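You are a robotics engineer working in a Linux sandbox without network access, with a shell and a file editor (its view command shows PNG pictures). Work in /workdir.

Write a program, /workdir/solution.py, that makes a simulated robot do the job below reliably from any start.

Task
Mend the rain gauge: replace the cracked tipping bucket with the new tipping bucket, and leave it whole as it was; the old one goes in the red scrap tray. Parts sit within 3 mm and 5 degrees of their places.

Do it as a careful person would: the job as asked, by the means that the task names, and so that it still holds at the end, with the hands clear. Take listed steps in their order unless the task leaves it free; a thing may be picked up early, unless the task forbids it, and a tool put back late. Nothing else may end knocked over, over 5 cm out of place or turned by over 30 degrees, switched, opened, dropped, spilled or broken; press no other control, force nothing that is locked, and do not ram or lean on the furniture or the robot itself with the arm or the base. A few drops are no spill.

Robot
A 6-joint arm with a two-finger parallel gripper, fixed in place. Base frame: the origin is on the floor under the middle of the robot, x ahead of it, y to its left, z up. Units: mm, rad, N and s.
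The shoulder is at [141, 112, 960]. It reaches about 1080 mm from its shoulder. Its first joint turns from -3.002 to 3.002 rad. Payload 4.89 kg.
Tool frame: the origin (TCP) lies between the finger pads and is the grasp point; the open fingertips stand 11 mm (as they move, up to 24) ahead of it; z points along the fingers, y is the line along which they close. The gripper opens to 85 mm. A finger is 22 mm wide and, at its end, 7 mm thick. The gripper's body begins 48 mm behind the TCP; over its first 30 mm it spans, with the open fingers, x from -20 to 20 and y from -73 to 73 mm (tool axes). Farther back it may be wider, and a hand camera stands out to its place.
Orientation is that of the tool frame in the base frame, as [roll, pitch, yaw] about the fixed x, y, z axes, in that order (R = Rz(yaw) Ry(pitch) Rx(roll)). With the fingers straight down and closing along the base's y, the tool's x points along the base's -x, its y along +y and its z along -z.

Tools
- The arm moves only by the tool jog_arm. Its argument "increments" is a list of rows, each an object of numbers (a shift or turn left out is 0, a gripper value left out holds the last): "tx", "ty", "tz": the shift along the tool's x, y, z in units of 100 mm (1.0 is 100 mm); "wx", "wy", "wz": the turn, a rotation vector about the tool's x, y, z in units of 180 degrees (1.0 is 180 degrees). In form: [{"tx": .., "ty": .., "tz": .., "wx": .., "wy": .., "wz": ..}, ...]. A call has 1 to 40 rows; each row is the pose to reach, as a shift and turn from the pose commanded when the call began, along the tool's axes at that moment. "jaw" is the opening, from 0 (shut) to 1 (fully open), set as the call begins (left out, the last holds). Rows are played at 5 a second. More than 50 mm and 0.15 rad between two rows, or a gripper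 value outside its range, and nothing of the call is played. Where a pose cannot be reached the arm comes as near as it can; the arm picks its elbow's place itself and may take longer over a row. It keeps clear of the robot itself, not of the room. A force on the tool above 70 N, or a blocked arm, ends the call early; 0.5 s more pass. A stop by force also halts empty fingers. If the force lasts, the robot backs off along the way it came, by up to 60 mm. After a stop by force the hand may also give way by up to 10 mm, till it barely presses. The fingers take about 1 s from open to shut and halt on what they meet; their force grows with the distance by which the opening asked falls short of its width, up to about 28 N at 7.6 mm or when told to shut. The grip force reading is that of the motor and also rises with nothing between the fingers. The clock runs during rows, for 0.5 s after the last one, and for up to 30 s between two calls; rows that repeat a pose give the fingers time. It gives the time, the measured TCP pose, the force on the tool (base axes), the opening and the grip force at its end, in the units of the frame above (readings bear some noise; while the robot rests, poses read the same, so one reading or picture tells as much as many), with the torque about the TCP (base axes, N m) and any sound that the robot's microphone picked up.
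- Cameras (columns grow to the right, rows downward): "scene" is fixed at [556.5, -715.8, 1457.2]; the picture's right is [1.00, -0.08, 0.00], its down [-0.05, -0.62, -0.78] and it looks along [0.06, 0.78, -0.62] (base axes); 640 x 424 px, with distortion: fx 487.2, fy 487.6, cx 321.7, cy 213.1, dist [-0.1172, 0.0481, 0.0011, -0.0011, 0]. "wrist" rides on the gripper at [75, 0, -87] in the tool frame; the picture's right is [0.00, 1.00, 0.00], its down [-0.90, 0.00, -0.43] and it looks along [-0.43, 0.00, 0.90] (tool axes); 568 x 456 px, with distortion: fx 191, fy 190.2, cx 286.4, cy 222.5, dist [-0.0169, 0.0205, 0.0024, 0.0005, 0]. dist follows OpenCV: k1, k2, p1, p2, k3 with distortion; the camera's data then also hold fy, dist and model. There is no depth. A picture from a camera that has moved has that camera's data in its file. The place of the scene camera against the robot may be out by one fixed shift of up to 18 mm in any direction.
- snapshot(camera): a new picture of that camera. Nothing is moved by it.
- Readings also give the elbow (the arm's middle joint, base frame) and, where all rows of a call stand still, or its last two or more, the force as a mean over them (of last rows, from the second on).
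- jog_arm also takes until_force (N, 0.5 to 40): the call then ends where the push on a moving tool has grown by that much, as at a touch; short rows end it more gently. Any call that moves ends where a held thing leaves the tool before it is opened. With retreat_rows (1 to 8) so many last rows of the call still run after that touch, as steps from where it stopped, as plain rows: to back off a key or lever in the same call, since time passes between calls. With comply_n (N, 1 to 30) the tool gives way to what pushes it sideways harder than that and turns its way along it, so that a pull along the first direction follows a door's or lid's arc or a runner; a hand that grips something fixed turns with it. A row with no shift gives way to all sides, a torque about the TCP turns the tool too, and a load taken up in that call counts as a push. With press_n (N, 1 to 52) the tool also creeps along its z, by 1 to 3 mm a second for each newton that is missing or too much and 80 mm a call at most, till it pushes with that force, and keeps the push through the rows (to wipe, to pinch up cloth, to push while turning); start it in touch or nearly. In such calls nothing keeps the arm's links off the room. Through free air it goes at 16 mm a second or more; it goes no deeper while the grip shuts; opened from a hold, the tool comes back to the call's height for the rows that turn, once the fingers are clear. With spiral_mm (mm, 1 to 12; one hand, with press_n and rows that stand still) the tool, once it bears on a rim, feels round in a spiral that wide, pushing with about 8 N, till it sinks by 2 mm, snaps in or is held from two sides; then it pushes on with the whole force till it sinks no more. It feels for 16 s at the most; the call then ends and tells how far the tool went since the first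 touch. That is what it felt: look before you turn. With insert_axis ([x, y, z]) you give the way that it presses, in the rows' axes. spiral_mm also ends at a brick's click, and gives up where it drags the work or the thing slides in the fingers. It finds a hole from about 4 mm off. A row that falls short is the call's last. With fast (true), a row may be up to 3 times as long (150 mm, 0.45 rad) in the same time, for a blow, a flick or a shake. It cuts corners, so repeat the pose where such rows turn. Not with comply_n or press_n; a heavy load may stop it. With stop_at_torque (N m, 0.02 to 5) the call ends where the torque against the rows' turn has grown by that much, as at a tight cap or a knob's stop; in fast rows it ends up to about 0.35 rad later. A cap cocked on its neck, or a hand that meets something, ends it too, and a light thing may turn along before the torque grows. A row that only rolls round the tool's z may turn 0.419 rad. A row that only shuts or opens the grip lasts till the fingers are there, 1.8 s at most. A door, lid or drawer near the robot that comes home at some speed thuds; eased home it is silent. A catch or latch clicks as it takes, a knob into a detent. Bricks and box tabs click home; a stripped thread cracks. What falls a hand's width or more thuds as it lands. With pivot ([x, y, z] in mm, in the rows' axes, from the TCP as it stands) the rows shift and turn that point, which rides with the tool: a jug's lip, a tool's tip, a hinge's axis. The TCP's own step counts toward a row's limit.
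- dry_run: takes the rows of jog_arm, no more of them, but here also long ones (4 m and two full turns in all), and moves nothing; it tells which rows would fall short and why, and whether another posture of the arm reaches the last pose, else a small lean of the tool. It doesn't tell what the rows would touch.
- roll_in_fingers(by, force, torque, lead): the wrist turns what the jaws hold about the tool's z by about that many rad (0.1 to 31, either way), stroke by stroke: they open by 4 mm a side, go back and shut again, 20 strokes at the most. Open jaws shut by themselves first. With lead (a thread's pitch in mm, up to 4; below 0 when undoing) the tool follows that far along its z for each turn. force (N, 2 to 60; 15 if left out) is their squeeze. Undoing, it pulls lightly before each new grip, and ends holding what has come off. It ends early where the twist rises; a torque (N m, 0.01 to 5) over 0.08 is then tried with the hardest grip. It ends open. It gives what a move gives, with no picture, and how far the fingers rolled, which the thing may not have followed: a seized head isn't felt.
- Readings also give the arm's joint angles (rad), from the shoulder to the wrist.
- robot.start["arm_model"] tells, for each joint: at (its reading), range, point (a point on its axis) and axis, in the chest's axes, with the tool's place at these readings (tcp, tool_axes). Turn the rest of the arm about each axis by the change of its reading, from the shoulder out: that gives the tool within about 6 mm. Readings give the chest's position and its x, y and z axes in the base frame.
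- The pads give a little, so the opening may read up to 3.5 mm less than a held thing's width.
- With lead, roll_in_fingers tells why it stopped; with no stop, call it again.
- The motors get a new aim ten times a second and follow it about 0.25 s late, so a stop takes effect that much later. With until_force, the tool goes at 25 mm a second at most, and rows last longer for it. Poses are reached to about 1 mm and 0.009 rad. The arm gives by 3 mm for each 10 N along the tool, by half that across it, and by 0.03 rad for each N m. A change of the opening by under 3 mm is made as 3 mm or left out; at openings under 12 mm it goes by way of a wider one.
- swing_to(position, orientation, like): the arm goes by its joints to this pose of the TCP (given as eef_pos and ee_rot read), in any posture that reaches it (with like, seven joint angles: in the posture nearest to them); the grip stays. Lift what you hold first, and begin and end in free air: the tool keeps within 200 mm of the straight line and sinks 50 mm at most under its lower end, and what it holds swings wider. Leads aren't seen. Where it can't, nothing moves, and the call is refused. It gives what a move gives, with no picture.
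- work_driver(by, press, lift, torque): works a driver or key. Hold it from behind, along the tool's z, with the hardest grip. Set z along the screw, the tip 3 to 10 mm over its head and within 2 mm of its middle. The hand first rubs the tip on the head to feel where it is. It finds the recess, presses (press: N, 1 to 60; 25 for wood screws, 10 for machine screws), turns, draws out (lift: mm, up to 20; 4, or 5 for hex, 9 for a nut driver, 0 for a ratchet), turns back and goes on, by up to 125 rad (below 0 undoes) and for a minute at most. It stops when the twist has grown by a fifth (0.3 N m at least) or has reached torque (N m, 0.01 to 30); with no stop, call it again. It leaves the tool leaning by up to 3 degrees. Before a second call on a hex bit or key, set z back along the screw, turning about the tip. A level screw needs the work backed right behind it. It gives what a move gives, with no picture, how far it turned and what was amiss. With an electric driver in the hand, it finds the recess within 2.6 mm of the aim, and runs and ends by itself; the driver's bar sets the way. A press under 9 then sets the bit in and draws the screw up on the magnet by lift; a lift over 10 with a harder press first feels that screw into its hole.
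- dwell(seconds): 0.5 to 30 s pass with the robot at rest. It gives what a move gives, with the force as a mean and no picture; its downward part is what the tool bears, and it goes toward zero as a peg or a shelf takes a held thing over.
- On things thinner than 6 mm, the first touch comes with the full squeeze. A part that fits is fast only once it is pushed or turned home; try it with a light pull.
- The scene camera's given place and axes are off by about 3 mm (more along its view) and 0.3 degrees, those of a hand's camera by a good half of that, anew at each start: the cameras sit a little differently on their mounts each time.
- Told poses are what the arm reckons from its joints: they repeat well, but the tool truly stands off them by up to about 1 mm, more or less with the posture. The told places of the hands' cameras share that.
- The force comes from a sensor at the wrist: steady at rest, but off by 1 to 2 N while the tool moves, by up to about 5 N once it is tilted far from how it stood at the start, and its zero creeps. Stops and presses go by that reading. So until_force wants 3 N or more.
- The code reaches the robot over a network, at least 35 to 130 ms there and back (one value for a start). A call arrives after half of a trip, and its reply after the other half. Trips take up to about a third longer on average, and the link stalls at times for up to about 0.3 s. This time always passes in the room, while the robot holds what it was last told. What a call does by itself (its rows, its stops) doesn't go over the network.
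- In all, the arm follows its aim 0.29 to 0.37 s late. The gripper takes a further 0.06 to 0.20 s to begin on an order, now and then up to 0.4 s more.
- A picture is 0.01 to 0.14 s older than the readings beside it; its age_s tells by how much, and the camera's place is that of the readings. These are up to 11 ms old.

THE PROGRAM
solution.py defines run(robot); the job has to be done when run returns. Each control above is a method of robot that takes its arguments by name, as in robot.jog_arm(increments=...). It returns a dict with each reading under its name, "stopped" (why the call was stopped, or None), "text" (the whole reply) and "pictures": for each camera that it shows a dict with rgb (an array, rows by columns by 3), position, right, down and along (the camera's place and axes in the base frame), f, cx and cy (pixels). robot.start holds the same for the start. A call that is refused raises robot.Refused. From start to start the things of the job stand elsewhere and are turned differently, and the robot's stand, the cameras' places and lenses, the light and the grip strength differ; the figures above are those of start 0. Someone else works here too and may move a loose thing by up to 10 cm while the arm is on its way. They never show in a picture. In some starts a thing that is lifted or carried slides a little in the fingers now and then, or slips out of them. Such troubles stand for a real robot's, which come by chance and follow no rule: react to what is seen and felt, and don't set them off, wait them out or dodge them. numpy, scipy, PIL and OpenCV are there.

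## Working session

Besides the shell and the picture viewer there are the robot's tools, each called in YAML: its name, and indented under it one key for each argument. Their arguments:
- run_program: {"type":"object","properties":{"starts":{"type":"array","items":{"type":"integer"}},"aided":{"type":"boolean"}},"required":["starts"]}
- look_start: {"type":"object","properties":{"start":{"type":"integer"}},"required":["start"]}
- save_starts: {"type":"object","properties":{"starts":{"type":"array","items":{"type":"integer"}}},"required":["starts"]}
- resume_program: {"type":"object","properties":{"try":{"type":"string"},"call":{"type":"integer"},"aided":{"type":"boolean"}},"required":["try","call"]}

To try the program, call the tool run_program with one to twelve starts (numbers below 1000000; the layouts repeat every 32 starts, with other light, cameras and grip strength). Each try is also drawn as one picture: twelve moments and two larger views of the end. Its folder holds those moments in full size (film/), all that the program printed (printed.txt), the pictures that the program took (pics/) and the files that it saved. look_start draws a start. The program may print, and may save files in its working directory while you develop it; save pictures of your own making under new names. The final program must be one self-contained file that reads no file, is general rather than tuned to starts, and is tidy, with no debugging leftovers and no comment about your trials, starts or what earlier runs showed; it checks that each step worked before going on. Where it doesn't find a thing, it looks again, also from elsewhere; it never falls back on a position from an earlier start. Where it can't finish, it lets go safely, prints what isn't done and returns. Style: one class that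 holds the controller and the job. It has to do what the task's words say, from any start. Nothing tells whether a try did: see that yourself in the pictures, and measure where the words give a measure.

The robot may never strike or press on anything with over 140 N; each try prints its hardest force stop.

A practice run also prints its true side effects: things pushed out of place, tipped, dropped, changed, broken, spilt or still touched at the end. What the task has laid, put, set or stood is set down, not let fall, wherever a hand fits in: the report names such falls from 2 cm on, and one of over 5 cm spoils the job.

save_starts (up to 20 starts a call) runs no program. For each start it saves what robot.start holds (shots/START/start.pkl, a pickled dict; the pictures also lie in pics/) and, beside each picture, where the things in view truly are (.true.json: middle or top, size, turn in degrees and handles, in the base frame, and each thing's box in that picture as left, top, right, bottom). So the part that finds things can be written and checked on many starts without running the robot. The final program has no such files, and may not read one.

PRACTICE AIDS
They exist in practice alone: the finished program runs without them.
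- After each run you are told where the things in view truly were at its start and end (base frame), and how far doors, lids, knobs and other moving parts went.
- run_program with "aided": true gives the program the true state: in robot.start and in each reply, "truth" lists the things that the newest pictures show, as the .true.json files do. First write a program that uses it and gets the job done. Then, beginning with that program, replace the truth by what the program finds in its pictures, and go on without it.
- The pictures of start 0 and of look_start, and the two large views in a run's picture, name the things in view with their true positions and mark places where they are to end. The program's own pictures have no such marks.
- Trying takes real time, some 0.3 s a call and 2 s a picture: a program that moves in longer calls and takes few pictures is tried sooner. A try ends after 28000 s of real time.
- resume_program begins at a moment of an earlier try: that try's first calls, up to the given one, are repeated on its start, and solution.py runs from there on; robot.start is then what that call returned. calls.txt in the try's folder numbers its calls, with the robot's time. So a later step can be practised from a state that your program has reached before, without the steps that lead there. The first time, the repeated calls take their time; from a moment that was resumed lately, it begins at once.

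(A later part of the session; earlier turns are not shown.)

```bash
cd /workdir && cat dev/vision.py
```

```text
"""Mend the rain gauge.

The funnel cover and the pivot clip are pulled off and stood on the board, the cracked bucket is
set down in the scrap tray, the new bucket is laid in the notches, and clip and cover are pressed
home again. Things are found by fitting the outlines of their shapes to the wrist camera's
pictures. Poses are 4x4 matrices in the base frame; lengths are in mm and angles in rad.
"""
from itertools import product
from types import SimpleNamespace

import cv2
import numpy as np
from numpy.linalg import inv, norm
from scipy.ndimage import gaussian_filter1d, map_coordinates
from scipy.spatial.transform import Rotation


# ---------------------------------------------------------------- poses and solids

def frame(shift=(0, 0, 0), turn=(0, 0, 0)):
    pose = np.eye(4)
    pose[:3, :3] = cv2.Rodrigues(np.array(turn, float))[0]
    pose[:3, 3] = shift
    return pose


def level(xy, z, yaw):
    return frame((xy[0], xy[1], z), (0, 0, yaw))


def raised(pose, by):
    return frame((0, 0, by)) @ pose


def apply(pose, points):
    return np.asarray(points) @ pose[:3, :3].T + pose[:3, 3]


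def turn_of(pose):
    return Rotation.from_matrix(pose[:3, :3]).as_rotvec()


def yaw_of(pose):
    return np.arctan2(pose[1, 0], pose[0, 0])


def wrap(angle):
    return (angle + np.pi) % (2 * np.pi) - np.pi


def apart(a, b):
    """Distance and angle between two poses."""
    return norm(a[:3, 3] - b[:3, 3]), norm(turn_of(inv(a) @ b))


def box(xs, ys, zs):
    return np.array(list(product(xs, ys, zs)), float)


def prism(profile, ys):
    return np.array([(x, y, z) for x, z in profile for y in ys], float)


def hand_solids(width):
    """The gripper in the tool frame, as far as the wrist camera sees it."""
    half = width / 2
    tip = np.sqrt(57.2 ** 2 - (half - 5) ** 2) - 32.2
    solids = [box((-40, 24), (-75, 75), (-46, -70))]
    for side in (-1, 1):
        links = [box((-11.5, 11.5), (half, half + 7.5), (tip, tip - 38)),
                 box((-8, 8), (half + 6, half + 16), (tip - 12, tip - 38)),
                 box((-14, 14), (half + 6, half + 34), (tip - 30, tip - 58)),
                 np.r_[box((-20, 20), (half + 1, half + 15), (tip - 37, tip - 48)),
                       box((-20, 20), (6, 20), (-58, -66))]]
        solids += [link * (1, side, 1) for link in links]
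    return solids


# ---------------------------------------------------------------- the bench and the kit

BOARD_Z = 738.0
BOARD_SIZE = np.array([820.0, 360.0])

# Shapes are unions of convex solids, with the origin under the middle of the thing. The cover is
# known by its dark mouth and the base by its drain slits.
MOUTH = [box((-59.8, 59.8), (-24.8, 24.8), (80,))]
SLITS = [box((x - 1, x + 1), (-13, 13), (22,)) for x in (-51, -47, -43, -39, 39, 43, 47, 51)]
LEG = [(-7.2, 0), (7.2, 0), (8, 3), (8, 41.6), (-8, 41.6), (-8, 3)]
BRIDGE = ([box((-8, 8), (-23, 23), (35.2, 41.6))]
          + [prism(LEG, (19.8 * side, 23 * side)) for side in (-1, 1)]
          + [box((-8, 8), (13.8 * side, 22 * side), (16.5, 19.5)) for side in (-1, 1)])
WALL = [(-36, 0), (36, 0), (36, 3.5), (3, 23), (-3, 23), (-36, 3.5)]
BUCKET = ([box((-36, 36), (-12, 12), (0, 1)), box((-0.75, 0.75), (-12, 12), (0, 23))]
          + [prism(WALL, (10.5 * side, 12 * side)) for side in (-1, 1)])
PAN = [box((-65, 65), (-45, 45), (0, 30))]

# Weights of red, green and blue that make a thing stand out from what is behind it.
DARK, RED, BLUE, YELLOW = (-0.33, -0.33, -0.33), (1, -1, 0), (-1.8, 0, 1.5), (0, 1.5, -1.5)

BASE, COVER, CLIP = 'gauge base', 'funnel cover', 'pivot clip'
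OLD, NEW, TRAY = 'cracked bucket', 'new bucket', 'scrap tray'

# home: height of a part's foot over the board when it sits in the gauge; hover: how far over that
# it is still free of its guides; grip: height of the TCP over the foot; opening: how far the
# fingers stand apart around it.
THINGS = {
    BASE: SimpleNamespace(shape=SLITS, colour=DARK, size=(170, 90, 38)),
    TRAY: SimpleNamespace(shape=PAN, colour=RED, size=(130, 90, 30)),
    COVER: SimpleNamespace(shape=MOUTH, colour=DARK, size=(124, 54, 80), home=16.4, hover=12, grip=58, opening=85),
    CLIP: SimpleNamespace(shape=BRIDGE, colour=BLUE, size=(16, 46, 42), home=22, hover=20, grip=32, opening=66),
    OLD: SimpleNamespace(shape=BUCKET, colour=YELLOW, size=(72, 24, 23), home=30, hover=14, grip=35.5, opening=44),
    NEW: SimpleNamespace(shape=BUCKET, colour=DARK, size=(72, 24, 23), home=30, hover=14, grip=35.5, opening=44),
}


def bulk(name):
    """The corners of a thing's bounding box."""
    x, y, z = THINGS[name].size
    return box((-x / 2, x / 2), (-y / 2, y / 2), (0, z))


# ---------------------------------------------------------------- pictures

def make_view(picture, mount=np.eye(4)):
    """A picture with its camera; mount corrects the camera's told pose."""
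    told = frame(picture['position'])
    told[:3, :3] = np.array([picture['right'], picture['down'], picture['along']]).T
    rgb = picture['rgb'].astype(np.float32)
    return SimpleNamespace(
        rgb=rgb, told=told, camera=told @ mount, hidden=np.zeros(rgb.shape[:2], bool),
        focus=np.array([picture['f'], picture.get('fy', picture['f'])]),
        centre=np.array([picture['cx'], picture['cy']]) - 0.5, dist=picture.get('dist', [0] * 5))


def project(view, points, camera=None):
    camera = view.camera if camera is None else camera
    local = (points - camera[:3, 3]) @ camera[:3, :3]
    x, y = (np.clip(local[..., k] / np.maximum(local[..., 2], 1), -2.5, 2.5) for k in (0, 1))
    k1, k2, p1, p2, k3 = view.dist
    r = x * x + y * y
    gain = 1 + r * (k1 + r * (k2 + r * k3))
    bent = np.stack([x * gain + 2 * p1 * x * y + p2 * (r + 2 * x * x),
                     y * gain + 2 * p2 * x * y + p1 * (r + 2 * y * y)], -1)
    return bent * view.focus + view.centre


def ground(view, pixels, z):
    """Where the rays through these pixels meet the level plane at height z."""
    flat = (np.asarray(pixels) - view.centre) / view.focus
    rays = np.concatenate([flat, np.ones_like(flat[..., :1])], -1) @ view.camera[:3, :3].T
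    return view.camera[:3, 3] + rays * (z - view.camera[2, 3]) / np.minimum(rays[..., 2:], -1e-3)


def paint(view, solids, pose, grow=0):
    """The pixels that these solids cover."""
    mask = np.zeros(view.hidden.shape, np.uint8)
    for solid in solids:
        hull = cv2.convexHull(np.float32(project(view, apply(pose, solid))))
        cv2.fillConvexPoly(mask, np.int32(np.round(hull * 8)), 1, shift=3)
    return cv2.dilate(mask, np.ones((2 * grow + 1,) * 2, np.uint8)) > 0


def grid(half, step, yaw=0.0):
    """The points of a square raster, in axes that are turned by yaw."""
    ticks = np.arange(-(half // step), half // step + 1) * step
    return np.stack(np.meshgrid(ticks, ticks), -1) @ frame(turn=(0, 0, yaw))[:2, :2]


def from_above(view, xy, z):
    """The logarithm of the colours seen at these points of a level plane, and which are seen."""
    u, v = np.float32(np.moveaxis(project(view, np.dstack([xy, np.full(xy.shape[:2], z)])), -1, 0))
    seen = cv2.remap(np.float32(~view.hidden), u, v, cv2.INTER_LINEAR) > 0.99
    return np.log(cv2.remap(view.rgb, u, v, cv2.INTER_LINEAR) + 10), seen


def scan(view, name, z, around, half, yaws):
    """Search a level plane for the dark openings of the cover or the base: pose and score."""
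    shape, step, band = THINGS[name].shape, *((2.0, 3.0) if name == COVER else (1.0, 2.0))
    xy = grid(half + 70, step) + around
    colours, seen = from_above(view, xy, z + shape[0][0, 2])
    light = np.where(seen, colours.mean(2), np.median(colours)).astype(np.float32)
    best = (None, -np.inf)
    for yaw in yaws:
        local = grid(70, step, yaw)
        depth = np.max([np.min(np.ptp(hole[:, :2], axis=0) / 2 - abs(local - hole[:, :2].mean(0)), -1)
                        for hole in shape], 0)
        inner = np.clip(depth / step + 0.5, 0, 1)
        outer = np.clip((depth + band) / step + 0.5, 0, 1) - inner
        x, y = local[..., 0], local[..., 1]
        ends = abs(x) - abs(y) > 35 if name == COVER else np.ones_like(x, bool)
        sectors = [m for m in (ends & (x > 0), ends & (x < 0), ~ends & (y > 0), ~ends & (y < 0)) if m.any()]
        lip = inner * (depth < 2.5 * band)
        contrasts = [cv2.filter2D(light, -1, outer * m / (outer * m).sum() - lip * m / (lip * m).sum() / 2
                                  - inner / inner.sum() / 2) for m in sectors]
        score = (np.min(contrasts, 0) + np.mean(contrasts, 0)) / 2 * seen
        peak = np.unravel_index(score.argmax(), score.shape)
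        if score[peak] > best[1]:
            best = (level(xy[peak], z, yaw), score[peak])
    return best


def find_board(views, gauge):
    """The pose of the grey board under the gauge, from its contrast with the wooden bench."""
    step = 4.0
    xy = grid(800, step)
    ring = abs(norm(xy, axis=2) - 145) < 45
    inside = outside = np.zeros(ring.shape, np.float32)
    for view in views:
        colours, seen = from_above(view, xy + gauge, BOARD_Z)
        light, warmth = colours.mean(2), colours[..., 0] - colours[..., 2]
        counts, lights, warmths = np.histogram2d(light[seen & ring], warmth[seen & ring], (40, 60),
                                                 ((3.5, 5.6), (-0.6, 0.9)))
        i, j = np.unravel_index(cv2.GaussianBlur(counts, (0, 0), 1.5).argmax(), counts.shape)
        light, warmth = light - lights[i:i + 2].mean(), warmth - warmths[j:j + 2].mean()
        grey = np.float32(seen & (abs(light) < 0.3) & (abs(warmth) < 0.12))
        wood = np.float32(seen & (warmth > 0.25) & (light > -0.3))
        inside = inside + grey - 2 * wood - np.float32(seen & (light < -0.6)) / 2
        outside = outside + wood - grey
    middle = len(xy) // 2
    holds_gauge = (abs(xy) < BOARD_SIZE / 2 - 30).all(2)
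    best = (None, -np.inf)
    for degrees in range(180):
        spin = cv2.getRotationMatrix2D((middle, middle), degrees, 1)
        score = 0
        for evidence, margin in ((inside - outside, 0), (outside, 40)):
            window = tuple(int(side / step) | 1 for side in BOARD_SIZE + margin)
            score = score + cv2.boxFilter(cv2.warpAffine(evidence, spin, ring.shape), -1, window,
                                          normalize=False, borderType=cv2.BORDER_CONSTANT)
        peak = np.unravel_index(np.where(holds_gauge, score, -np.inf).argmax(), score.shape)
        if score[peak] > best[1]:
            best = (level(gauge, BOARD_Z, np.radians(degrees)) @ frame((*xy[peak], 0)), score[peak])
    return best[0]


def outline(view, solids, pose):
    """Visible points on a shape's outline (in its own frame) and their normals in the picture."""
    hulls, points, normals, owners = [], [np.zeros((0, 3))], [np.zeros((0, 2))], []
    for owner, solid in enumerate(solids):
        pixels = project(view, apply(pose, solid))
        starts = cv2.convexHull(np.float32(pixels), returnPoints=False)[:, 0]
        ends = np.roll(starts, -1)
        sides = pixels[ends] - pixels[starts]
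        lengths = np.maximum(norm(sides, axis=1), 1e-6)
        outward = sides[:, ::-1] * (1, -1) / lengths[:, None]
        outward *= np.sign(((pixels[starts] - pixels.mean(0)) * outward).sum())
        hulls.append((outward, (outward * pixels[starts]).sum(1)))
        for start, end, length, normal in zip(starts, ends, lengths, outward):
            if length > 1:
                count = int(np.clip((length - 1) / 2, 1, 200))
                along = 0.5 + (np.arange(count)[:, None] - (count - 1) / 2) * (length - 1) / count / length
                points.append(solid[start] + along * (solid[end] - solid[start]))
                normals.append(np.tile(normal, (len(along), 1)))
                owners += [owner] * len(along)
    points, normals = np.concatenate(points), np.concatenate(normals)
    pixels = project(view, apply(pose, points))
    keep = ((pixels > 4) & (pixels < np.array(view.hidden.shape[::-1]) - 5)).all(1)
    keep[keep] = ~view.hidden[tuple(np.int32(pixels[keep, ::-1] + 0.5).T)]
    for (owner, (outward, limits)), step in product(enumerate(hulls), (0.5, 1.5)):
        keep &= (np.array(owners) == owner) | (((pixels + step * normals) @ outward.T - limits).max(1) > 0)
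    return points[keep], normals[keep]


def find_edges(image, pixels, normals, reach):
    """Along each normal, how far off the image falls most steeply, and how steeply."""
    offsets = np.arange(-reach - 2, reach + 2.01, 0.25)
    profiles = 0
    for aside in (-0.8, 0, 0.8):
        line = (pixels + aside * normals[:, ::-1] * (-1, 1))[:, None] + offsets[:, None] * normals[:, None]
        profiles = profiles + map_coordinates(image, [line[..., 1], line[..., 0]], order=1, mode='nearest') / 3
    falls = -4 * gaussian_filter1d(profiles, 2.6, axis=1, order=1, mode='nearest')
    peaks = (falls >= np.roll(falls, 1, 1)) & (falls >= np.roll(falls, -1, 1)) & (abs(offsets) <= reach)
    merit = peaks * falls * np.exp(-0.5 * (offsets / (1.5 * reach)) ** 2)
    rows, best = np.arange(len(pixels)), np.clip(merit.argmax(1), 1, len(offsets) - 2)
    before, at, after = (falls[rows, best + k] for k in (-1, 0, 1))
    fraction = np.clip((before - after) / 2 / np.minimum(before - 2 * at + after, -1e-6), -0.5, 0.5)
    return offsets[best] + fraction / 4, np.where(merit[rows, best] > 0, at, 0)


def fit_shape(views, solids, colour, pose, spread, mount_spread=(0,) * 6, reaches=(6, 4, 3, 2, 1.5, 1.5)):
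    """Move a shape until its outline lies on the edges in all views.

    spread and mount_spread are the expected errors (three shifts, three turns) of the pose and
    of the camera's mount; the last unknown is how much blur swells the outline. The result holds
    the pose, the mount's correction, and the least share of the outline that a view confirms.
    """
    scale = np.maximum(np.r_[spread, mount_spread, 0.3], 1e-6)
    images = [view.rgb @ np.float32(colour) for view in views]
    state = np.zeros(13)

    def unpack(state):
        change = state * scale
        return pose @ frame(change[:3], change[3:6]), frame(change[6:9], change[9:12]), change[12]

    def misses(state):
        placed, mount, swell = unpack(state)
        return [(project(view, apply(placed, points), view.camera @ mount) * normals).sum(1) + swell - edges
                for view, points, normals, edges, _ in marks]

    for reach in reaches:
        placed, mount, _ = unpack(state)
        marks = []
        for view, image in zip(views, images):
            points, normals = outline(view, solids, placed)
            pixels = project(view, apply(placed, points), view.camera @ mount)
            offsets, falls = find_edges(image, pixels, normals, reach)
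            marks.append((view, points, normals, (pixels * normals).sum(1) + offsets, np.clip(falls / 4 - 1, 0, 1)))
        trust = np.concatenate([mark[4] for mark in marks])
        miss = np.concatenate(misses(state))
        slopes = np.stack([(np.concatenate(misses(state + nudge)) - miss) * 1e4 for nudge in np.eye(13) / 1e4], 1)
        miss -= slopes @ state
        for _ in range(6):
            weights = trust / 2 / (1 + (3 * (miss + slopes @ state) / reach) ** 2) ** 2
            state = -np.linalg.solve(slopes.T @ (slopes * weights[:, None]) + np.eye(13), slopes.T @ (weights * miss))
    support = min(((abs(miss) < 0.8) & (mark[4] > 0.5)).sum() / max(len(miss), 25)
                  for miss, mark in zip(misses(state), marks))
    placed, mount, _ = unpack(state)
    return SimpleNamespace(pose=placed, mount=mount, support=support)


def find_patches(view, colour, board):
    """Masks of the patches of this colour on the board, whose grey serves as the white balance."""
    pixels = np.stack(np.meshgrid(*map(np.arange, view.hidden.shape[::-1])), -1)
    beyond = (abs(apply(inv(board), ground(view, pixels, BOARD_Z))[..., :2]) - BOARD_SIZE / 2).max(2)
    bare = (beyond < -20) & ~view.hidden
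    if not bare.any():
        return []
    rgb = cv2.GaussianBlur(view.rgb, (0, 0), 0.7) * 128 / np.median(view.rgb[bare], axis=0)
    if colour == DARK:
        masks = [(rgb.max(2) < limit) & (beyond < 0) for limit in (60, 90)]
    else:
        tinted = rgb @ colour / (rgb.mean(2) + 15) > {RED: 0.5, BLUE: 0.2, YELLOW: 0.3}[colour]
        masks = [tinted & (beyond < (-5 if colour == YELLOW else 40))]
    patches = []
    for mask in masks:
        mask = cv2.morphologyEx(np.uint8(mask & ~view.hidden), cv2.MORPH_CLOSE, np.ones((3, 3), np.uint8))
        for contour in cv2.findContours(mask, cv2.RETR_EXTERNAL, cv2.CHAIN_APPROX_NONE)[0]:
            in_picture = contour.min() > 0 and (contour < np.array(mask.shape[::-1]) - 1).all()
            if in_picture and cv2.contourArea(contour) > 60:
                patches.append(cv2.drawContours(np.zeros_like(mask), [contour], 0, 1, -1) > 0)
    return patches


def match_patch(view, patch, solids, rest):
    """The pose in which a shape that rests like this covers a patch best, and the overlap."""
    def middle(mask):
        moments = cv2.moments(np.uint8(mask))
        return ground(view, np.array([moments['m10'], moments['m01']]) / moments['m00'], height)[:2]

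    height = apply(rest, np.concatenate(solids))[:, 2].mean()
    target = middle(patch)
    best = (None, 0)
    for yaw in np.radians(np.arange(0, 180, 10)):
        xy = target
        for _ in range(3):
            pose = level(xy, 0, yaw) @ rest
            whole = paint(view, solids, pose)
            shown = whole & ~view.hidden
            if not 0.3 < shown.sum() / patch.sum() < 4:
                break
            xy = xy + target - middle(shown)
        overlap = (shown & patch).sum() / max((shown | patch).sum(), 0.7 * whole.sum())
        if overlap > best[1]:
            best = (pose, overlap)
    return best
```

```bash
cd /workdir && cat dev/job.py; cat dev/probe.py; cat dev/build.sh
```

```text
# ---------------------------------------------------------------- the robot at work

DOWN = frame(turn=(np.pi, 0, 0))    # the tool over a thing: fingers down, closing along its y
HALF_TURN = frame(turn=(0, 0, np.pi))
CRUISE_Z = BOARD_Z + 132            # here the empty hand passes over everything on the board
WRIST = 242.0                       # from the wrist's centre to the TCP
SIDESTEP = 133.3                    # from the arm's plane to the wrist's centre


class GaugeMender:
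    """Controller and job. A step that does not work out raises RuntimeError and is done anew."""

    def __init__(self, robot):
        self.robot = robot
        self.read(robot.start)
        self.aim = self.tool            # the pose last commanded
        self.axis = np.array(robot.start['arm_model']['point'][0][:2])
        self.shoulder_z = robot.start['chest position'][2]
        self.lenses = []                # the wrist camera's told pose in the tool frame
        self.mount = np.eye(4)          # its correction
        self.board = None
        self.places = {}                # where each thing was last seen
        self.held = None                # what the fingers hold
        self.hold = None                # its pose in the tool frame

    # ------------------------------------------------------------ moving

    def read(self, reply):
        self.reading = reply
        self.tool = frame(reply['eef_pos'], Rotation.from_euler('xyz', reply['ee_rot']).as_rotvec())

    def jog(self, poses, **options):
        """Play these tool poses as rows; tells whether a touch ended the call."""
        steps = [inv(self.aim) @ pose for pose in poses]
        rows = [dict(zip(('tx', 'ty', 'tz', 'wx', 'wy', 'wz'), np.r_[step[:3, 3] / 100, turn_of(step) / np.pi].tolist()))
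                for step in steps]
        self.read(self.robot.jog_arm(increments=rows, **options))
        stopped = self.reading['stopped']
        touched = bool(stopped) and 'as much as was asked' in stopped
        if touched:
            path = [self.aim] + poses
            between = [a @ frame(f * (inv(a) @ b)[:3, 3], f * turn_of(inv(a) @ b))
                       for a, b in zip(path, path[1:]) for f in np.linspace(0, 1, 20)]
            self.aim = min(between, key=lambda pose: np.dot(apart(pose, self.tool), (1, 50)))
        else:
            self.aim = self.tool if stopped else poses[-1]
        if self.held and (self.reading['width'] < THINGS[self.held].size[1] - 4 or 'left the tool' in (stopped or '')):
            name, self.held = self.held, None
            self.places[name] = level((self.tool @ self.hold)[:2, 3], BOARD_Z, yaw_of(self.tool @ self.hold))
            raise RuntimeError(f'the {name} slipped out of the fingers')
        if stopped and not touched:
            raise RuntimeError(stopped)
        return touched

    def pan(self, pose):
        """The first joint's angle for the tool at this pose."""
        x, y = pose[:2, 3] - self.axis
        return np.arctan2(y, x) - np.arcsin(SIDESTEP / np.hypot(x, y))

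    def roll(self, pose):
        """The last joint's angle for the tool at this pose."""
        return wrap(np.pi + self.pan(pose) - yaw_of(pose))

    def facing(self, pose):
        """This pose or its half-turned twin, whichever is easier on the wrist."""
        return min(pose, pose @ HALF_TURN, key=lambda twin: abs(self.roll(twin)))

    def reachable(self, pose):
        """This tool pose, leaned outward if the arm is too short for it."""
        outward = pose[:2, 3] - self.axis
        for lean in np.radians(np.arange(36)):
            across = np.sqrt((norm(outward) - WRIST * np.sin(lean)) ** 2 - SIDESTEP ** 2) - 100 * np.cos(lean)
            if np.hypot(across, pose[2, 3] + WRIST * np.cos(lean) - 100 * np.sin(lean) - self.shoulder_z) < 813:
                tilt = frame(turn=np.array([outward[1], -outward[0], 0]) * lean / norm(outward))
                return frame(pose[:3, 3]) @ tilt @ frame(-pose[:3, 3]) @ pose
        raise RuntimeError('a place is out of reach')

    def move(self, goal, speed=200.0, **options):
        """Go straight to a tool pose, the way round that the wrist allows; tells of a touch."""
        start, way = self.aim, goal[:3, 3] - self.aim[:3, 3]
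        spin = self.pan(goal) - self.pan(start) - self.roll(goal) + self.roll(start)
        tilt = turn_of(inv(frame(turn=(0, 0, spin)) @ start) @ goal)
        count = int(1.25 * max(5 * norm(way) / speed, (abs(spin) + norm(tilt)) / 0.13)) + 1
        shares = np.arange(1, count + 1) / count
        shares -= np.sin(2 * np.pi * shares) / (8 * np.pi)
        poses = [frame(start[:3, 3] + f * way, (0, 0, f * spin)) @ frame(turn=turn_of(start)) @ frame(turn=f * tilt)
                 for f in shares] + [goal]
        for first in range(0, len(poses), 40):
            if self.jog(poses[first:first + 40], **options):
                return True
        error = self.tool[:3, 3] - goal[:3, 3]
        if norm(way) > 20:
            self.aim = frame(error * (1 if norm(error) > 3 else 0.3)) @ goal
        return False

    def set_jaws(self, opening):
        self.jog([self.aim] * 2, jaw=opening / 85)

    def at_height(self, pose, z):
        return raised(pose, z - pose[2, 3])

    def rise(self, z):
        """Lift the tool straight up to this height, unless it is there already."""
        if self.aim[2, 3] < z - 2:
            self.move(self.at_height(self.aim, z), 80 if self.held else 150)

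    def descend(self, goal, speed=25.0):
        """Go down to a tool pose or to the first touch; tells how far above the pose it ended."""
        self.move(goal, speed, until_force=4)
        return self.tool[2, 3] - goal[2, 3]

    def gaps(self, points, name):
        """How far these points of the board's plane are from a thing."""
        local = (points - self.places[name][:2, 3]) @ level((0, 0), 0, yaw_of(self.places[name]))[:2, :2]
        return norm(np.maximum(abs(local) - np.array(THINGS[name].size[:2]) / 2, 0), axis=-1)

    def safe_height(self, goal):
        """The height at which the hand and its load pass over everything on the way to a pose."""
        if not self.held:
            return CRUISE_Z
        hang = max(pose[2, 3] - apply(pose @ self.hold, bulk(self.held))[:, 2].min()
                   for pose in (self.aim, self.reachable(goal)))
        radius = np.hypot(*THINGS[self.held].size[:2]) / 2
        z = BOARD_Z + 35 + hang
        for name, pose in self.places.items():
            gap = self.gaps(np.linspace(self.aim[:2, 3], goal[:2, 3], 30), name).min()
            top = apply(pose, bulk(name))[:, 2].max()
            if name != self.held and gap < 130:
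                z = max(z, top + 10 + (hang if gap < radius + 40 else 0))
        return z

    def travel(self, goal, z=0.0):
        """Cross over to above a tool pose, at a safe height and at least at z."""
        z = max(z, self.safe_height(goal))
        self.rise(z)
        if self.held:
            z = max(z, self.aim[2, 3])
        self.move(self.reachable(self.at_height(goal, z)), 90 if self.held else 200)

    # ------------------------------------------------------------ seeing

    def look(self):
        """A wrist picture, with the fingers masked."""
        view = make_view(self.robot.snapshot(camera='wrist')['pictures']['wrist'], self.mount)
        self.lenses.append(inv(self.tool) @ view.told)
        lens = np.mean(self.lenses, 0)
        view.tool = view.told @ inv(frame(lens[:3, 3], turn_of(lens)))
        view.hidden = paint(view, hand_solids(self.reading['width']), view.tool, 3)
        return view

    def spot(self, view, name):
        """The pose of a thing in a picture, or None."""
        thing, last = THINGS[name], self.places.get(name)
        view = SimpleNamespace(**vars(view))
        if self.held:
            view.hidden = view.hidden | paint(view, [bulk(self.held)], view.tool @ self.hold, 3)
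        if name != COVER and COVER in self.places and self.held != COVER:
            view.hidden = view.hidden | paint(view, [bulk(COVER)], self.places[COVER], 2)
        if name in (COVER, BASE):
            yaws = yaw_of(last) + np.radians(np.arange(-45, 46, 3))
            guesses = [scan(view, name, last[2, 3], last[:2, 3], 130, yaws)[0]]
        else:
            heights = [BOARD_Z] + ([last[2, 3]] if last is not None and last[2, 3] > BOARD_Z + 1 else [])
            matches = [match_patch(view, patch, thing.shape, frame((0, 0, z)))
                       for patch in find_patches(view, thing.colour, self.board) for z in heights]
            guesses = [pose for pose, overlap in sorted(matches, key=lambda match: -match[1]) if overlap > 0.6]
            if name == TRAY:
                return guesses[0] if guesses else None
        reaches = (1.5, 1.5, 1) if name == BASE else (6, 4, 3, 2, 1.5, 1.5)
        fits = [fit_shape([view], thing.shape, thing.colour, guess, (3, 3, 0, 0, 0, 0.1), reaches=reaches)
                for guess in guesses[:4] + ([] if last is None else [last])]
        best = max(fits, key=lambda fit: fit.support, default=None)
        return best.pose if best and best.support > 0.55 else None

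    def note(self, view, name):
        """Enter the place of a thing if the picture shows it; tells whether it does."""
        pose, last = self.spot(view, name), self.places.get(name)
        if pose is None:
            return False
        if last is None:
            self.places[name] = self.facing(pose)
        else:
            pose = min(pose, pose @ HALF_TURN, key=lambda twin: apart(twin, last)[1])
            self.places[name] = pose if name in (COVER, BASE) or abs(self.roll(pose)) < 2 else pose @ HALF_TURN
        return True

    def search(self, name):
        """Look for a thing from several places over the board."""
        last = self.places.get(name, self.aim)
        stations = [self.board @ frame((along, 0, 0), (0, 0, np.pi / 2)) for along in (-260, 0, 260)]
        stations.sort(key=lambda station: apart(station, last)[0])
        for turn, station in product((0, np.pi / 2, -np.pi / 2), stations):
            outward = station[:2, 3] - self.axis
            station = level(self.axis + outward * min(1, 850 / norm(outward)), 0, yaw_of(station) + turn)
            self.travel(self.facing(station) @ DOWN, CRUISE_Z + 80)
            if self.note(self.look(), name):
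                return
        raise RuntimeError(f'the {name} is nowhere to be seen')

    def find(self, name):
        """Bring the hand over a thing and measure its pose."""
        for _ in range(5):
            guess = self.places[name]
            self.travel(guess @ DOWN)
            if not self.note(self.look(), name):
                self.search(name)
            elif np.less(apart(self.places[name], guess), (12, 0.2)).all():
                return self.places[name]
        raise RuntimeError(f'the {name} could not be pinned down')

    def wide_views(self):
        """The first scene picture, then more pictures with the arm swung round step by step."""
        yield make_view(self.robot.start['pictures']['scene']), self.axis + (250, 0), 1000
        for azimuth in np.linspace(1.5, -1.5, 5) * np.copysign(1, self.aim[1, 3]):
            outward = np.array([np.cos(azimuth), np.sin(azimuth)])
            self.rise(CRUISE_Z + 180)
            self.move(level(self.axis + 520 * outward, CRUISE_Z + 180, azimuth + np.pi / 2) @ DOWN)
            yield self.look(), self.axis + 700 * outward, 400
            yield make_view(self.robot.snapshot(camera='scene')['pictures']['scene']), self.axis + (250, 0), 1000

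    def survey(self):
        """Find the gauge, the board, the tray and the new bucket."""
        self.places.clear()
        z = BOARD_Z + THINGS[COVER].home
        for wide, around, half in self.wide_views():
            guess, score = scan(wide, COVER, z, around, half, np.radians(np.arange(0, 180, 4)))
            outward = guess[:2, 3] - self.axis
            if score < 0.5 or not 400 < norm(outward) < 1000:
                continue
            self.places[COVER] = self.facing(guess)
            station = level(guess[:2, 3] - 170 * outward / norm(outward), 0, np.arctan2(*outward[::-1]) + np.pi)
            self.travel(station @ DOWN, CRUISE_Z + 150)
            overview = self.look()
            if self.note(overview, COVER):
                break
        else:
            raise RuntimeError('the gauge is nowhere to be seen')
        gauge = self.places[COVER][:2, 3]
        wide.camera = frame((*(gauge - guess[:2, 3]), 0)) @ wide.camera
        self.board = find_board([wide, overview], gauge)
        missing = [name for name in (TRAY, NEW) if not self.note(overview, name)]
        self.calibrate(overview)
        for name in missing:
            self.search(name)

    def calibrate(self, overview):
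        """Measure the gauge's pose and the camera's true mount from several views of the mouth."""
        views, cover = [overview], self.places[COVER]
        for turn in (np.copysign(np.pi / 2, self.roll(cover)), 0):
            self.travel(cover @ frame(turn=(0, 0, turn)) @ DOWN, CRUISE_Z + 10)
            views.append(self.look())
        for close in (False, True):
            if close:
                self.descend(self.reachable(raised(cover, THINGS[COVER].grip + 10) @ DOWN))
                views.append(self.look())
            fit = fit_shape(views, MOUTH, DARK, cover, (5, 5, 0, 0, 0, 0.05), (2.5,) * 3 + (0.003,) * 3,
                            (8, 6, 4, 3, 2, 1.5, 1.5))
            if fit.support < 0.7:
                raise RuntimeError('the views of the gauge disagree')
            cover, self.mount = fit.pose, self.mount @ fit.mount
            for view in views:
                view.camera = view.told @ self.mount
        self.places[COVER] = cover
        self.places[BASE] = self.at_height(cover, BOARD_Z)
        for name in (CLIP, OLD):
            self.places[name] = self.seat(name)

    def seat(self, name):
        return raised(self.places[BASE], THINGS[name].home)

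    def check_hold(self):
        """Measure how the held part sits in the fingers, where it may have slid or swung."""
        view, thing = self.look(), THINGS[self.held]
        shape = [apply(self.hold, solid) for solid in thing.shape]
        best = None
        for slide, swing in product((0, 4, 8, 12, -4), (0, 0.15, -0.15)):
            fit = fit_shape([view], shape, thing.colour, view.tool @ frame((0, 0, slide), (0, swing, 0)),
                            (1.5, 0.4, 3, 0.002, 0.05, 0.004))
            if best is None or fit.support > best.support + 0.05:
                best = fit
            if best.support > 0.85:
                break
        if best.support < 0.5:
            raise RuntimeError(f'the {self.held} cannot be made out in the fingers')
        self.hold = inv(view.tool) @ best.pose @ self.hold
        return view

    # ------------------------------------------------------------ handling

    def pick(self, name):
        """Take a part from wherever it is and draw it up."""
        thing, pose = THINGS[name], self.find(name)
        self.set_jaws(thing.opening)
        if self.descend(self.reachable(raised(pose, thing.grip) @ DOWN)) > 2.5:
            raise RuntimeError(f'the way to the {name} is blocked')
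        if not self.note(self.look(), name) or not np.less(apart(self.places[name], pose), (4, 0.1)).all():
            raise RuntimeError(f'the {name} is no longer where it was')
        self.set_jaws(0)
        if abs(self.reading['width'] - thing.size[1]) > 3.5:
            self.set_jaws(thing.opening)
            raise RuntimeError(f'the fingers missed the {name}')
        hold = inv(self.tool) @ self.places[name]
        self.held, self.hold = name, frame(hold[:3, 3] * (1, 0, 1), turn_of(hold @ DOWN) * (0, 1, 0)) @ DOWN
        self.move(raised(self.aim, 14), 20)
        self.check_hold()

    def let_go(self):
        """Open the fingers round the part and draw the hand up."""
        name, self.held = self.held, None
        pose = self.tool @ self.hold
        self.places[name] = level(pose[:2, 3], self.places[name][2, 3], yaw_of(pose))
        self.set_jaws(THINGS[name].opening)
        self.move(raised(self.aim, 30), 60)
        self.move(self.reachable(level(self.aim[:2, 3], CRUISE_Z, yaw_of(self.aim)) @ DOWN), 150)

    def put_down(self, place):
        """Set the held part down at a pose, by touch, and see that it stands there."""
        name = self.held
        self.travel(place @ inv(self.hold))
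        goal = self.reachable(place @ inv(self.hold))
        goal = raised(goal, place[2, 3] - apply(goal @ self.hold, bulk(name))[:, 2].min())
        if self.descend(raised(goal, 10)) > 2 or self.descend(raised(goal, -12), 10) > 22:
            raise RuntimeError(f'something is in the way of the {name}')
        self.places[name] = place
        self.let_go()
        if not self.note(self.look(), name):
            raise RuntimeError(f'the {name} does not stand where it was put')

    def free_place(self, name):
        """A clear place on the board for a part and the fingers round it, near to the hand."""
        thing = THINGS[name]
        centres = np.array(list(product(np.arange(-380, 381, 10), np.arange(-150, 151, 10), [0])), float)
        ticks = np.linspace(-0.5, 0.5, 5)
        patch = box(ticks * max(thing.size[0], 30), ticks * max(thing.size[1], thing.opening - 10), [0])
        choices = []
        for yaw in (0, np.pi / 2):
            local = centres[:, None] + apply(frame(turn=(0, 0, yaw)), patch)
            points, middles = apply(self.board, local)[..., :2], apply(self.board, centres)[:, :2]
            gap = np.min([self.gaps(points, other).min(1) for other in self.places if other != name], 0)
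            cost = norm(middles - self.aim[:2, 3], axis=1) - 10 * np.minimum(gap, 75)
            usable = (abs(local[..., :2]) < BOARD_SIZE / 2 - 30).all((1, 2))
            usable &= abs(norm(middles - self.axis, axis=1) - 640) < 220
            best = np.where(usable, cost, np.inf).argmin()
            choices.append((cost[best], level(middles[best], BOARD_Z, yaw_of(self.board) + yaw)))
        return self.facing(min(choices, key=lambda choice: choice[0])[1])

    def align(self, pose):
        """Bring the held part to a pose more closely than a single move does."""
        goal = self.reachable(pose @ inv(self.hold))
        for _ in range(5):
            self.jog([raised(goal, 5) @ frame(turn=(0.02, 0.02, 0)), goal, goal], until_force=6)
            miss = (pose - self.tool @ self.hold)[:3, 3] * (1, 1, 0)
            if norm(miss) < 0.4:
                break
            if norm(miss) > 1:
                goal = frame(miss) @ goal
            else:
                # The first joint is too coarse for so small a step, so the wrist makes it.
                x, y, _ = miss @ goal[:3, :3] / (WRIST + self.hold[2, 3])
                goal = goal @ frame((0, 0, -WRIST), (-y, x, 0)) @ frame((0, 0, WRIST))

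    def press_home(self, home_z, rest):
        """Push the held part down in small steps until it snaps in; tells whether it did."""
        while 'snap' not in self.reading['text']:
            push = self.reading['contact_force'] - rest
            gap = self.tool[2, 3] - home_z
            if push[2] > (50 if gap < 3 else 12) or gap < -10:
                return False
            self.jog([frame((*push[:2] * 0.08, -2)) @ self.aim] * 3)
        return True

    def install(self):
        """Put the held part into its seat in the gauge."""
        name, thing = self.held, THINGS[self.held]
        self.sight_base()
        self.travel(self.seat(name) @ inv(self.hold))
        for offset in ((0, 0), (0, 0), (0, 1), (0, -1), (1.5, 0), (-1.5, 0)):
            self.check_hold()
            hover = raised(self.seat(name) @ frame((*offset, 0)), thing.hover)
            if self.descend(self.reachable(hover @ inv(self.hold))) > 2:
                self.move(raised(self.aim, 10), 40)
                continue
            self.check_hold()
            self.align(hover)
            rest = np.array(self.reading['contact_force'])
            home_z = (self.seat(name) @ inv(self.hold))[2, 3]
            gap = self.descend(self.at_height(self.aim, home_z), 10)
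            done = gap < 3.5 if name == NEW else self.press_home(home_z, rest)
            self.jog([frame(self.tool[:3, 3] - self.aim[:3, 3]) @ self.aim] * 2)
            if done:
                break
            self.move(self.at_height(self.aim, home_z + thing.hover + 5), 20)
        else:
            raise RuntimeError(f'the {name} does not go into its seat')
        self.places[name] = self.seat(name)
        self.let_go()
        fit = fit_shape([self.look()], thing.shape, thing.colour, self.seat(name), (1, 1, 3, 0.02, 0.1, 0.03))
        if fit.support < 0.55 or apart(fit.pose, self.seat(name))[0] > 2.5:
            raise RuntimeError(f'the {name} does not sit in its place')

    def sight_base(self):
        """Check from beside the gauge, where the load hides nothing, that it stands as it did."""
        base = self.places[BASE]
        stations = [base @ frame((0, side, 0)) for side in (-110, 110)]
        for station in sorted(stations, key=lambda station: apart(station, self.aim)[0]):
            self.travel(station @ DOWN)
            if self.note(self.look(), BASE):
                if np.less(apart(self.places[BASE], base), (1.2, 0.02)).all():
                    self.places[BASE] = base
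                return

    def recover(self):
        """Get the hand empty, upright and clear of things."""
        if self.held:
            self.put_down(self.free_place(self.held))
        self.rise(CRUISE_Z)

    # ------------------------------------------------------------ the job

    def take_off(self, name):
        self.pick(name)
        self.put_down(self.free_place(name))

    def scrap_old(self):
        self.pick(OLD)
        tray = self.find(TRAY)
        inward = (self.axis - tray[:2, 3]) @ tray[:2, :2]
        shift = inward / norm(inward) * np.clip(norm(inward) - 890, 0, 15)
        self.put_down(tray @ frame((*shift, 4)))
        if self.gaps(self.places[OLD][:2, 3], TRAY) > 0:
            raise RuntimeError(f'the {OLD} is not in the tray')

    def put_in(self, name):
        self.pick(name)
        self.install()

    def attempt(self, step, *arguments):
        """Do a step, again after any trouble; tells whether it was done."""
        for retry in range(6):
            try:
                if retry:
                    self.recover()
                step(*arguments)
                return True
            except (RuntimeError, self.robot.Refused) as trouble:
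                print(f'Trouble: {trouble}.')
        return False

    def run(self):
        steps = [('find the gauge and the kit', self.survey),
                 (f'take off the {COVER}', self.take_off, COVER),
                 (f'take off the {CLIP}', self.take_off, CLIP),
                 (f'put the {OLD} in the tray', self.scrap_old),
                 (f'put in the {NEW}', self.put_in, NEW),
                 (f'put back the {CLIP}', self.put_in, CLIP),
                 (f'put back the {COVER}', self.put_in, COVER)]
        while steps and self.attempt(*steps[0][1:]):
            steps.pop(0)
        if steps:
            self.attempt(self.recover)
            print('Not done: ' + '; '.join(step[0] for step in steps) + '.')
        else:
            print('The rain gauge is mended.')


def run(robot):
    GaugeMender(robot).run()


# ---- practice probe
import json, builtins, functools
_f=open('trace.txt','w'); _log=[]; _truth={}; _depth=[0]; _calls=[0]
np.set_printoptions(precision=2,suppress=True,linewidth=250)
def say(*a): _f.write('  '*_depth[0]+' '.join(map(str,a))+'\n'); _f.flush()
def print(*a): say('PRINT',*a); builtins.print(*a)
TN={BASE:'rain gauge base',COVER:'funnel cover',CLIP:'pivot clip',OLD:'cracked tipping bucket',NEW:'new tipping bucket',TRAY:'red scrap tray'}
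def brief(x):
    if isinstance(x,np.ndarray) and x.shape==(4,4):
        return f"<{x[0,3]:.1f},{x[1,3]:.1f},{x[2,3]:.1f} y{np.degrees(yaw_of(x)):.1f} t{np.degrees(np.arccos(np.clip(abs(x[2,2]),0,1))):.1f}{'v' if x[2,2]<0 else ''}>"
    if isinstance(x,SimpleNamespace): return 'view' if hasattr(x,'rgb') else ''
    return f'{x:.1f}' if isinstance(x,float) else str(x)
def tr(n):
    t=_truth.get(TN[n]); return f"TRUE {t['centre']} z{t['foot_top_z']} y{t['yaw']} t{t['tilt']}" if t else ''
def wrapm(name,after=None,enter=True):
    if not hasattr(GaugeMender,name): return
    fn=getattr(GaugeMender,name)
    @functools.wraps(fn)
    def w(self,*a,**k):
        if enter: say(name,*map(brief,a))
        _depth[0]+=enter
        try: r=fn(self,*a,**k)
        finally: _depth[0]-=enter
        if after: after(self,r,*a,**k)
        return r
    setattr(GaugeMender,name,w)
for n in 'survey search find pick let_go put_down install sight_base recover take_off scrap_old put_in align stand_up'.split(): wrapm(n)
wrapm('calibrate',lambda s,r,*a: say('MOUNT',s.mount[:3,3],turn_of(s.mount)*1e3,brief(s.places[COVER]),tr(COVER),'board',brief(s.board)))
wrapm('spot',lambda s,r,v,n: say('SPOT',n,brief(r),tr(n)),False)
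def _hold(s,r):
    p=s.tool@s.hold; say('HOLD',s.held,s.hold[:3,3],np.degrees(turn_of(s.hold@DOWN)),brief(p),tr(s.held))
wrapm('check_hold',_hold,False)
wrapm('press_home',lambda s,r,z,rest: say('PRESSED',s.held,r,f'gap {s.tool[2,3]-z:.1f}',s.reading['contact_force']-rest))
wrapm('descend',lambda s,r,*a,**k: say(f'GAP {r:.1f}',*(['foot',(inv(s.seat(s.held))@s.tool@s.hold)[:3,3]] if s.held else [])),False)
_fit=fit_shape
def fit_shape(*a,**k):
    r=_fit(*a,**k); say(f'  fit {r.support:.2f}',brief(r.pose)); return r
_jog=GaugeMender.jog
def jog(s,poses,**k):
    try: return _jog(s,poses,**k)
    finally:
        o=s.reading; extra=[l for l in o['text'].split('chest axes')[1].split('\n')[1:] if 'force on the tool changed' not in l and 'mean' not in l]
        say(f"#{_calls[0]} t={o['time_s']} {brief(s.tool)} e={s.tool[:3,3]-poses[-1][:3,3]} F={o['contact_force']} w={o['width']} g={o['grasp_force']}",'STOP' if o['stopped'] else '',extra or '')
GaugeMender.jog=jog
class Spy:
    def __init__(s,r): s.r=r; s.start=r.start; s.Refused=r.Refused; s.last=r.start
    def jog_arm(s,**k): _calls[0]+=1; s.last=s.r.jog_arm(**k); return s.last
    def snapshot(s,**k):
        _calls[0]+=1; o=s.r.snapshot(**k)
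        for t in o.get('truth') or []: _truth[t['name']]=t
        _log.append(dict(tag=str(_calls[0]),cam=k['camera'],pos=s.last['eef_pos'],rot=s.last['ee_rot'],width=s.last['width'],truth=o.get('truth'))); json.dump(_log,open('log.json','w'))
        say(f'#{_calls[0]} pic {len(_log)-1}'); return o
    def __getattr__(s,n): return getattr(s.r,n)
def run(robot):
    GaugeMender(Spy(robot)).run()
cd /workdir; cat dev/vision.py dev/job.py $([ "$1" = final ] || echo dev/probe.py) $2 > solution.py; python3 -m py_compile solution.py && wc -l solution.py
```

```bash
cd /workdir && ls runs/015_start28 && cat runs/015_start28/trace.txt | cut -c1-220 | head -120
```

```text
calls.txt
film
film.png
log.json
pics
printed.txt
solution.py
trace.txt
survey
  #1 t=13.1 <50.3,467.7,1019.9 y180.0 t0.0v> e=[-0.1  0.1 -0.1] F=[-0.4, 0.6, 0.1] w=85.1 g=0.1  
  #2 t=16.5 <320.7,677.5,1019.2 y-111.3 t0.2v> e=[-0.2   0.14 -0.8 ] F=[0.3, -0.6, 0.6] w=85.1 g=0.1  
  #3 pic 0
    fit 0.51 <398.6,839.4,754.4 y-69.6 t0.0>
    fit 0.13 <382.4,833.9,754.4 y-68.3 t0.0>
  SPOT funnel cover None TRUE [397.0, 839.0, 794.0] z[754.0, 834.0] y-70.0 t0
  #4 t=18.5 <320.6,677.5,1050.1 y-111.3 t0.2v> e=[-0.24  0.1   0.1 ] F=[-0.5, 0.4, 0.2] w=85.1 g=0.0  
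  #5 t=22.2 <97.0,518.5,1050.4 y176.1 t0.2v> e=[ 0.22 -0.2   0.4 ] F=[0.7, 0.4, 0.3] w=85.1 g=0.1  
  #6 pic 1
  #7 pic 2
  #8 t=40.4 <321.0,677.8,1019.7 y-111.0 t0.1v> e=[ 0.1   0.44 -0.3 ] F=[-0.1, 0.1, 0.9] w=85.1 g=0.1  
  #9 pic 3
    fit 0.51 <398.7,839.4,754.4 y-69.6 t0.0>
    fit 0.12 <382.6,834.1,754.4 y-69.0 t0.0>
  SPOT funnel cover None TRUE [397.0, 839.0, 794.0] z[754.0, 834.0] y-70.0 t0
  #10 t=42.5 <320.9,678.0,1050.2 y-111.0 t0.1v> e=[-0.03  0.51  0.2 ] F=[0.2, 1.1, -0.3] w=85.1 g=0.0  
  #11 t=47.6 <440.1,354.5,1050.6 y133.2 t0.3v> e=[-0.38  0.05  0.6 ] F=[0.0, 1.2, 0.5] w=85.1 g=0.1  
  #12 pic 4
  #13 pic 5
  #14 t=70.4 <321.1,679.2,1019.5 y-110.9 t0.4v> e=[ 0.08 -0.11 -0.5 ] F=[0.2, -0.1, 0.4] w=85.1 g=0.1  
  #15 pic 6
    fit 0.51 <398.7,839.2,754.4 y-69.6 t0.0>
    fit 0.00 <382.0,838.0,754.4 y-68.0 t0.0>
  SPOT funnel cover None TRUE [397.0, 839.0, 794.0] z[754.0, 834.0] y-70.0 t0
  #16 t=72.4 <321.2,678.8,1049.8 y-111.0 t0.4v> e=[ 0.15 -0.48 -0.2 ] F=[-0.1, 0.2, -0.4] w=85.1 g=0.1  
  #17 t=78.8 <580.5,0.2,1050.2 y90.0 t0.2v> e=[0.5 0.2 0.2] F=[-0.3, 1.3, 0.3] w=85.1 g=0.1  
  #18 pic 7
  #19 pic 8
  #20 t=99.8 <320.9,679.8,1019.7 y-111.0 t0.2v> e=[-0.12  0.49 -0.3 ] F=[-0.5, -0.3, 0.4] w=85.1 g=0.1  
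  #21 pic 9
    fit 0.51 <398.5,839.4,754.4 y-69.5 t0.0>
    fit 0.01 <381.8,838.0,754.4 y-67.4 t0.0>
  SPOT funnel cover None TRUE [397.0, 839.0, 794.0] z[754.0, 834.0] y-70.0 t0
  #22 t=101.9 <320.8,679.5,1049.9 y-111.0 t0.2v> e=[-0.19  0.04 -0.1 ] F=[-0.4, 0.3, 0.6] w=85.1 g=0.0  
  #23 t=109.7 <440.8,-354.2,1051.1 y46.9 t0.1v> e=[0.32 0.25 1.1 ] F=[-0.4, 0.3, 0.5] w=85.1 g=0.0  
  #24 pic 10
  #25 pic 11
  #26 t=135.7 <320.5,677.4,1019.7 y-110.9 t0.4v> e=[-0.4   0.04 -0.3 ] F=[-0.1, -0.7, 0.5] w=85.1 g=0.0  
  #27 pic 12
    fit 0.50 <399.4,836.4,754.4 y-69.6 t0.0>
    fit 0.11 <383.0,834.1,754.4 y-69.9 t0.0>
  SPOT funnel cover None TRUE [397.0, 839.0, 794.0] z[754.0, 834.0] y-70.0 t0
  #28 t=137.8 <320.7,677.5,1049.9 y-111.0 t0.3v> e=[-0.08  0.13 -0.1 ] F=[0.5, 0.2, -0.3] w=85.1 g=0.2  
  #29 t=141.6 <251.5,308.9,1050.1 y173.6 t0.2v> e=[146.68 784.67   0.1 ] F=[-1.1, 1.2, 0.6] w=85.1 g=0.1  
  #30 t=142.9 <274.0,347.1,1050.1 y164.6 t0.3v> e=[177.22 865.8    0.1 ] F=[0.1, 0.3, 0.5] w=85.1 g=0.1  
  #31 pic 13
  #32 pic 14
  #33 t=159.9 <252.3,306.8,1046.3 y148.9 t0.0v> e=[ -68.6  -370.56   26.3 ] F=[0.2, 1.4, 0.9] w=85.1 g=0.0  
  #34 pic 15
    fit 0.00 <182.0,636.0,754.4 y-113.0 t0.0>
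    fit 0.00 <382.0,836.0,754.4 y-68.0 t0.0>
  SPOT funnel cover None TRUE [397.0, 839.0, 794.0] z[754.0, 834.0] y-70.0 t0
PRINT Trouble: the gauge is nowhere to be seen.
recover
survey
  #35 t=176.7 <605.7,174.8,1019.8 y149.0 t0.1v> e=[ 284.8  -502.56   -0.2 ] F=[0.0, 0.6, 0.2] w=85.1 g=0.1  
  #36 pic 16
    fit 0.00 <182.0,636.0,754.4 y-113.0 t0.0>
    fit 0.00 <382.0,836.0,754.4 y-68.0 t0.0>
  SPOT funnel cover None TRUE [397.0, 839.0, 794.0] z[754.0, 834.0] y-70.0 t0
  #37 t=178.7 <605.6,175.0,1049.4 y149.0 t0.1v> e=[-0.1  0.2 -0.6] F=[-0.3, 0.3, 0.1] w=85.1 g=0.0  
  #38 t=181.8 <819.9,397.7,1049.4 y111.9 t0.4v> e=[ 723.12 -121.     -0.6 ] F=[0.2, 0.4, 1.2] w=85.1 g=0.0  
  #39 pic 17
  #40 pic 18
  #41 t=197.8 <819.8,401.7,1048.2 y112.5 t0.4v> e=[ 498.78 -277.61   28.2 ] F=[-0.6, 0.6, 0.7] w=85.1 g=0.1  
  #42 pic 19
    fit 0.00 <182.0,638.0,754.4 y-113.0 t0.0>
    fit 0.00 <382.0,838.0,754.4 y-68.0 t0.0>
  SPOT funnel cover None TRUE [397.0, 839.0, 794.0] z[754.0, 834.0] y-70.0 t0
  #43 t=199.4 <820.4,403.3,1047.9 y112.0 t0.6v> e=[379.92  48.85  -2.1 ] F=[0.3, 0.0, 0.8] w=85.1 g=0.0  
  #44 pic 20
  #45 pic 21
  #46 t=216.9 <555.5,716.5,1025.6 y-164.9 t1.0v> e=[234.48  37.19   5.6 ] F=[0.1, -0.2, -0.4] w=85.1 g=0.1  
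  #47 pic 22
    fit 1.00 <397.7,838.0,754.4 y-69.7 t0.0>
    fit 0.11 <383.1,833.4,754.4 y-69.8 t0.0>
  SPOT funnel cover <397.7,838.0,754.4 y-69.7 t0.0> TRUE [397.0, 839.0, 794.0] z[754.0, 834.0] y-70.0 t0
  SPOT scrap tray <486.9,627.1,738.0 y160.0 t0.0> TRUE [487.0, 628.0, 753.0] z[738.0, 768.0] y-20.0 t0
  SPOT new bucket None TRUE [294.0, 678.0, 749.0] z[738.0, 761.0] y134.0 t0
  calibrate view
    #48 t=219.8 <555.5,719.7,1022.1 y-165.8 t1.2v> e=[ 157.8  -118.31  142.1 ] F=[0.5, 0.0, 0.3] w=85.1 g=0.1  
    #49 pic 23
    #50 t=223.4 <438.1,829.2,905.1 y-92.0 t1.5v> e=[40.4  -8.81 25.1 ] F=[-0.1, 0.3, 0.5] w=85.1 g=0.1  
    #51 pic 24
      fit 1.00 <397.6,839.0,754.4 y-69.7 t0.0>
    #52 t=228.0 <415.0,848.0,845.2 y-92.1 t1.2v> e=[17.42  9.03 22.8 ] F=[0.2, 0.0, 0.4] w=85.1 g=0.2 STOP 
    GAP 22.8
    #53 pic 25
      fit 1.00 <397.9,838.5,754.4 y-69.7 t0.0>
  MOUNT [ 0.26 -0.1   0.01] [-0.32 -0.34  1.21] <397.9,838.5,754.4 y-69.7 t0.0> TRUE [397.0, 839.0, 794.0] z[754.0, 834.0] y-70.0 t0 board <397.7,750.0,738.0 y90.0 t0.0>
  search new bucket
    #54 t=229.8 <413.5,845.3,891.4 y-92.0 t1.9v> e=[  4.1    9.18 -58.6 ] F=[-0.3, 0.2, -1.0] w=85.1 g=0.2  
    #55 t=234.6 <361.2,761.5,947.3 y157.5 t2.0v> e=[-36.5   11.49  -2.7 ] F=[0.3, 0.1, -0.3] w=85.1 g=0.0  
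    #56 pic 26
      fit 0.95 <294.1,676.6,738.0 y133.5 t0.0>
      fit 0.95 <294.0,676.7,738.0 y133.5 t0.0>
    SPOT new bucket <294.1,676.6,738.0 y133.5 t0.0> TRUE [294.0, 678.0, 749.0] z[738.0, 761.0] y134.0 t0
take_off funnel cover
  pick funnel cover
    find funnel cover
      #57 t=240.0 <426.0,820.7,873.5 y-92.3 t1.8v> e=[ 28.09 -17.77   3.5 ] F=[-0.2, 0.2, 0.8] w=85.1 g=0.1  
      #58 pic 27
        fit 0.97 <397.7,838.5,754.4 y-69.6 t0.0>
        fit 0.97 <397.7,838.5,754.4 y-69.6 t0.0>
      SPOT funnel cover <397.7,838.5,754.4 y-69.6 t0.0> TRUE [397.0, 839.0, 794.0] z[754.0, 834.0] y-70.0 t0
    #59 t=241.8 <425.9,820.7,873.6 y-92.3 t1.8v> e=[-0.1  0.   0.1] F=[-0.2, 0.0, 0.6] w=85.1 g=0.1  
    #60 t=244.6 <417.9,833.8,845.3 y-92.3 t1.6v> e=[20.22 -4.7  32.9 ] F=[1.4, 0.3, 1.3] w=85.1 g=0.4 STOP 
    GAP 32.9
PRINT Trouble: the way to the funnel cover is blocked.
recover
  #61 t=246.0 <417.0,833.0,869.4 y-92.3 t1.8v> e=[ 3.71  4.31 -0.6 ] F=[0.3, 0.6, -0.7] w=85.1 g=0.0  
take_off funnel cover
  pick funnel cover
    find funnel cover
      #62 t=247.2 <401.5,845.0,869.8 y-91.8 t1.8v> e=[ 3.82  6.5  -0.2 ] F=[0.6, 0.5, -0.2] w=85.1 g=0.1  
      #63 pic 28
        fit 1.00 <397.7,838.5,754.4 y-69.7 t0.0>
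        fit 1.00 <397.7,838.5,754.4 y-69.7 t0.0>
      SPOT funnel cover <397.7,838.5,754.4 y-69.7 t0.0> TRUE [397.0, 839.0, 794.0] z[754.0, 834.0] y-70.0 t0
```

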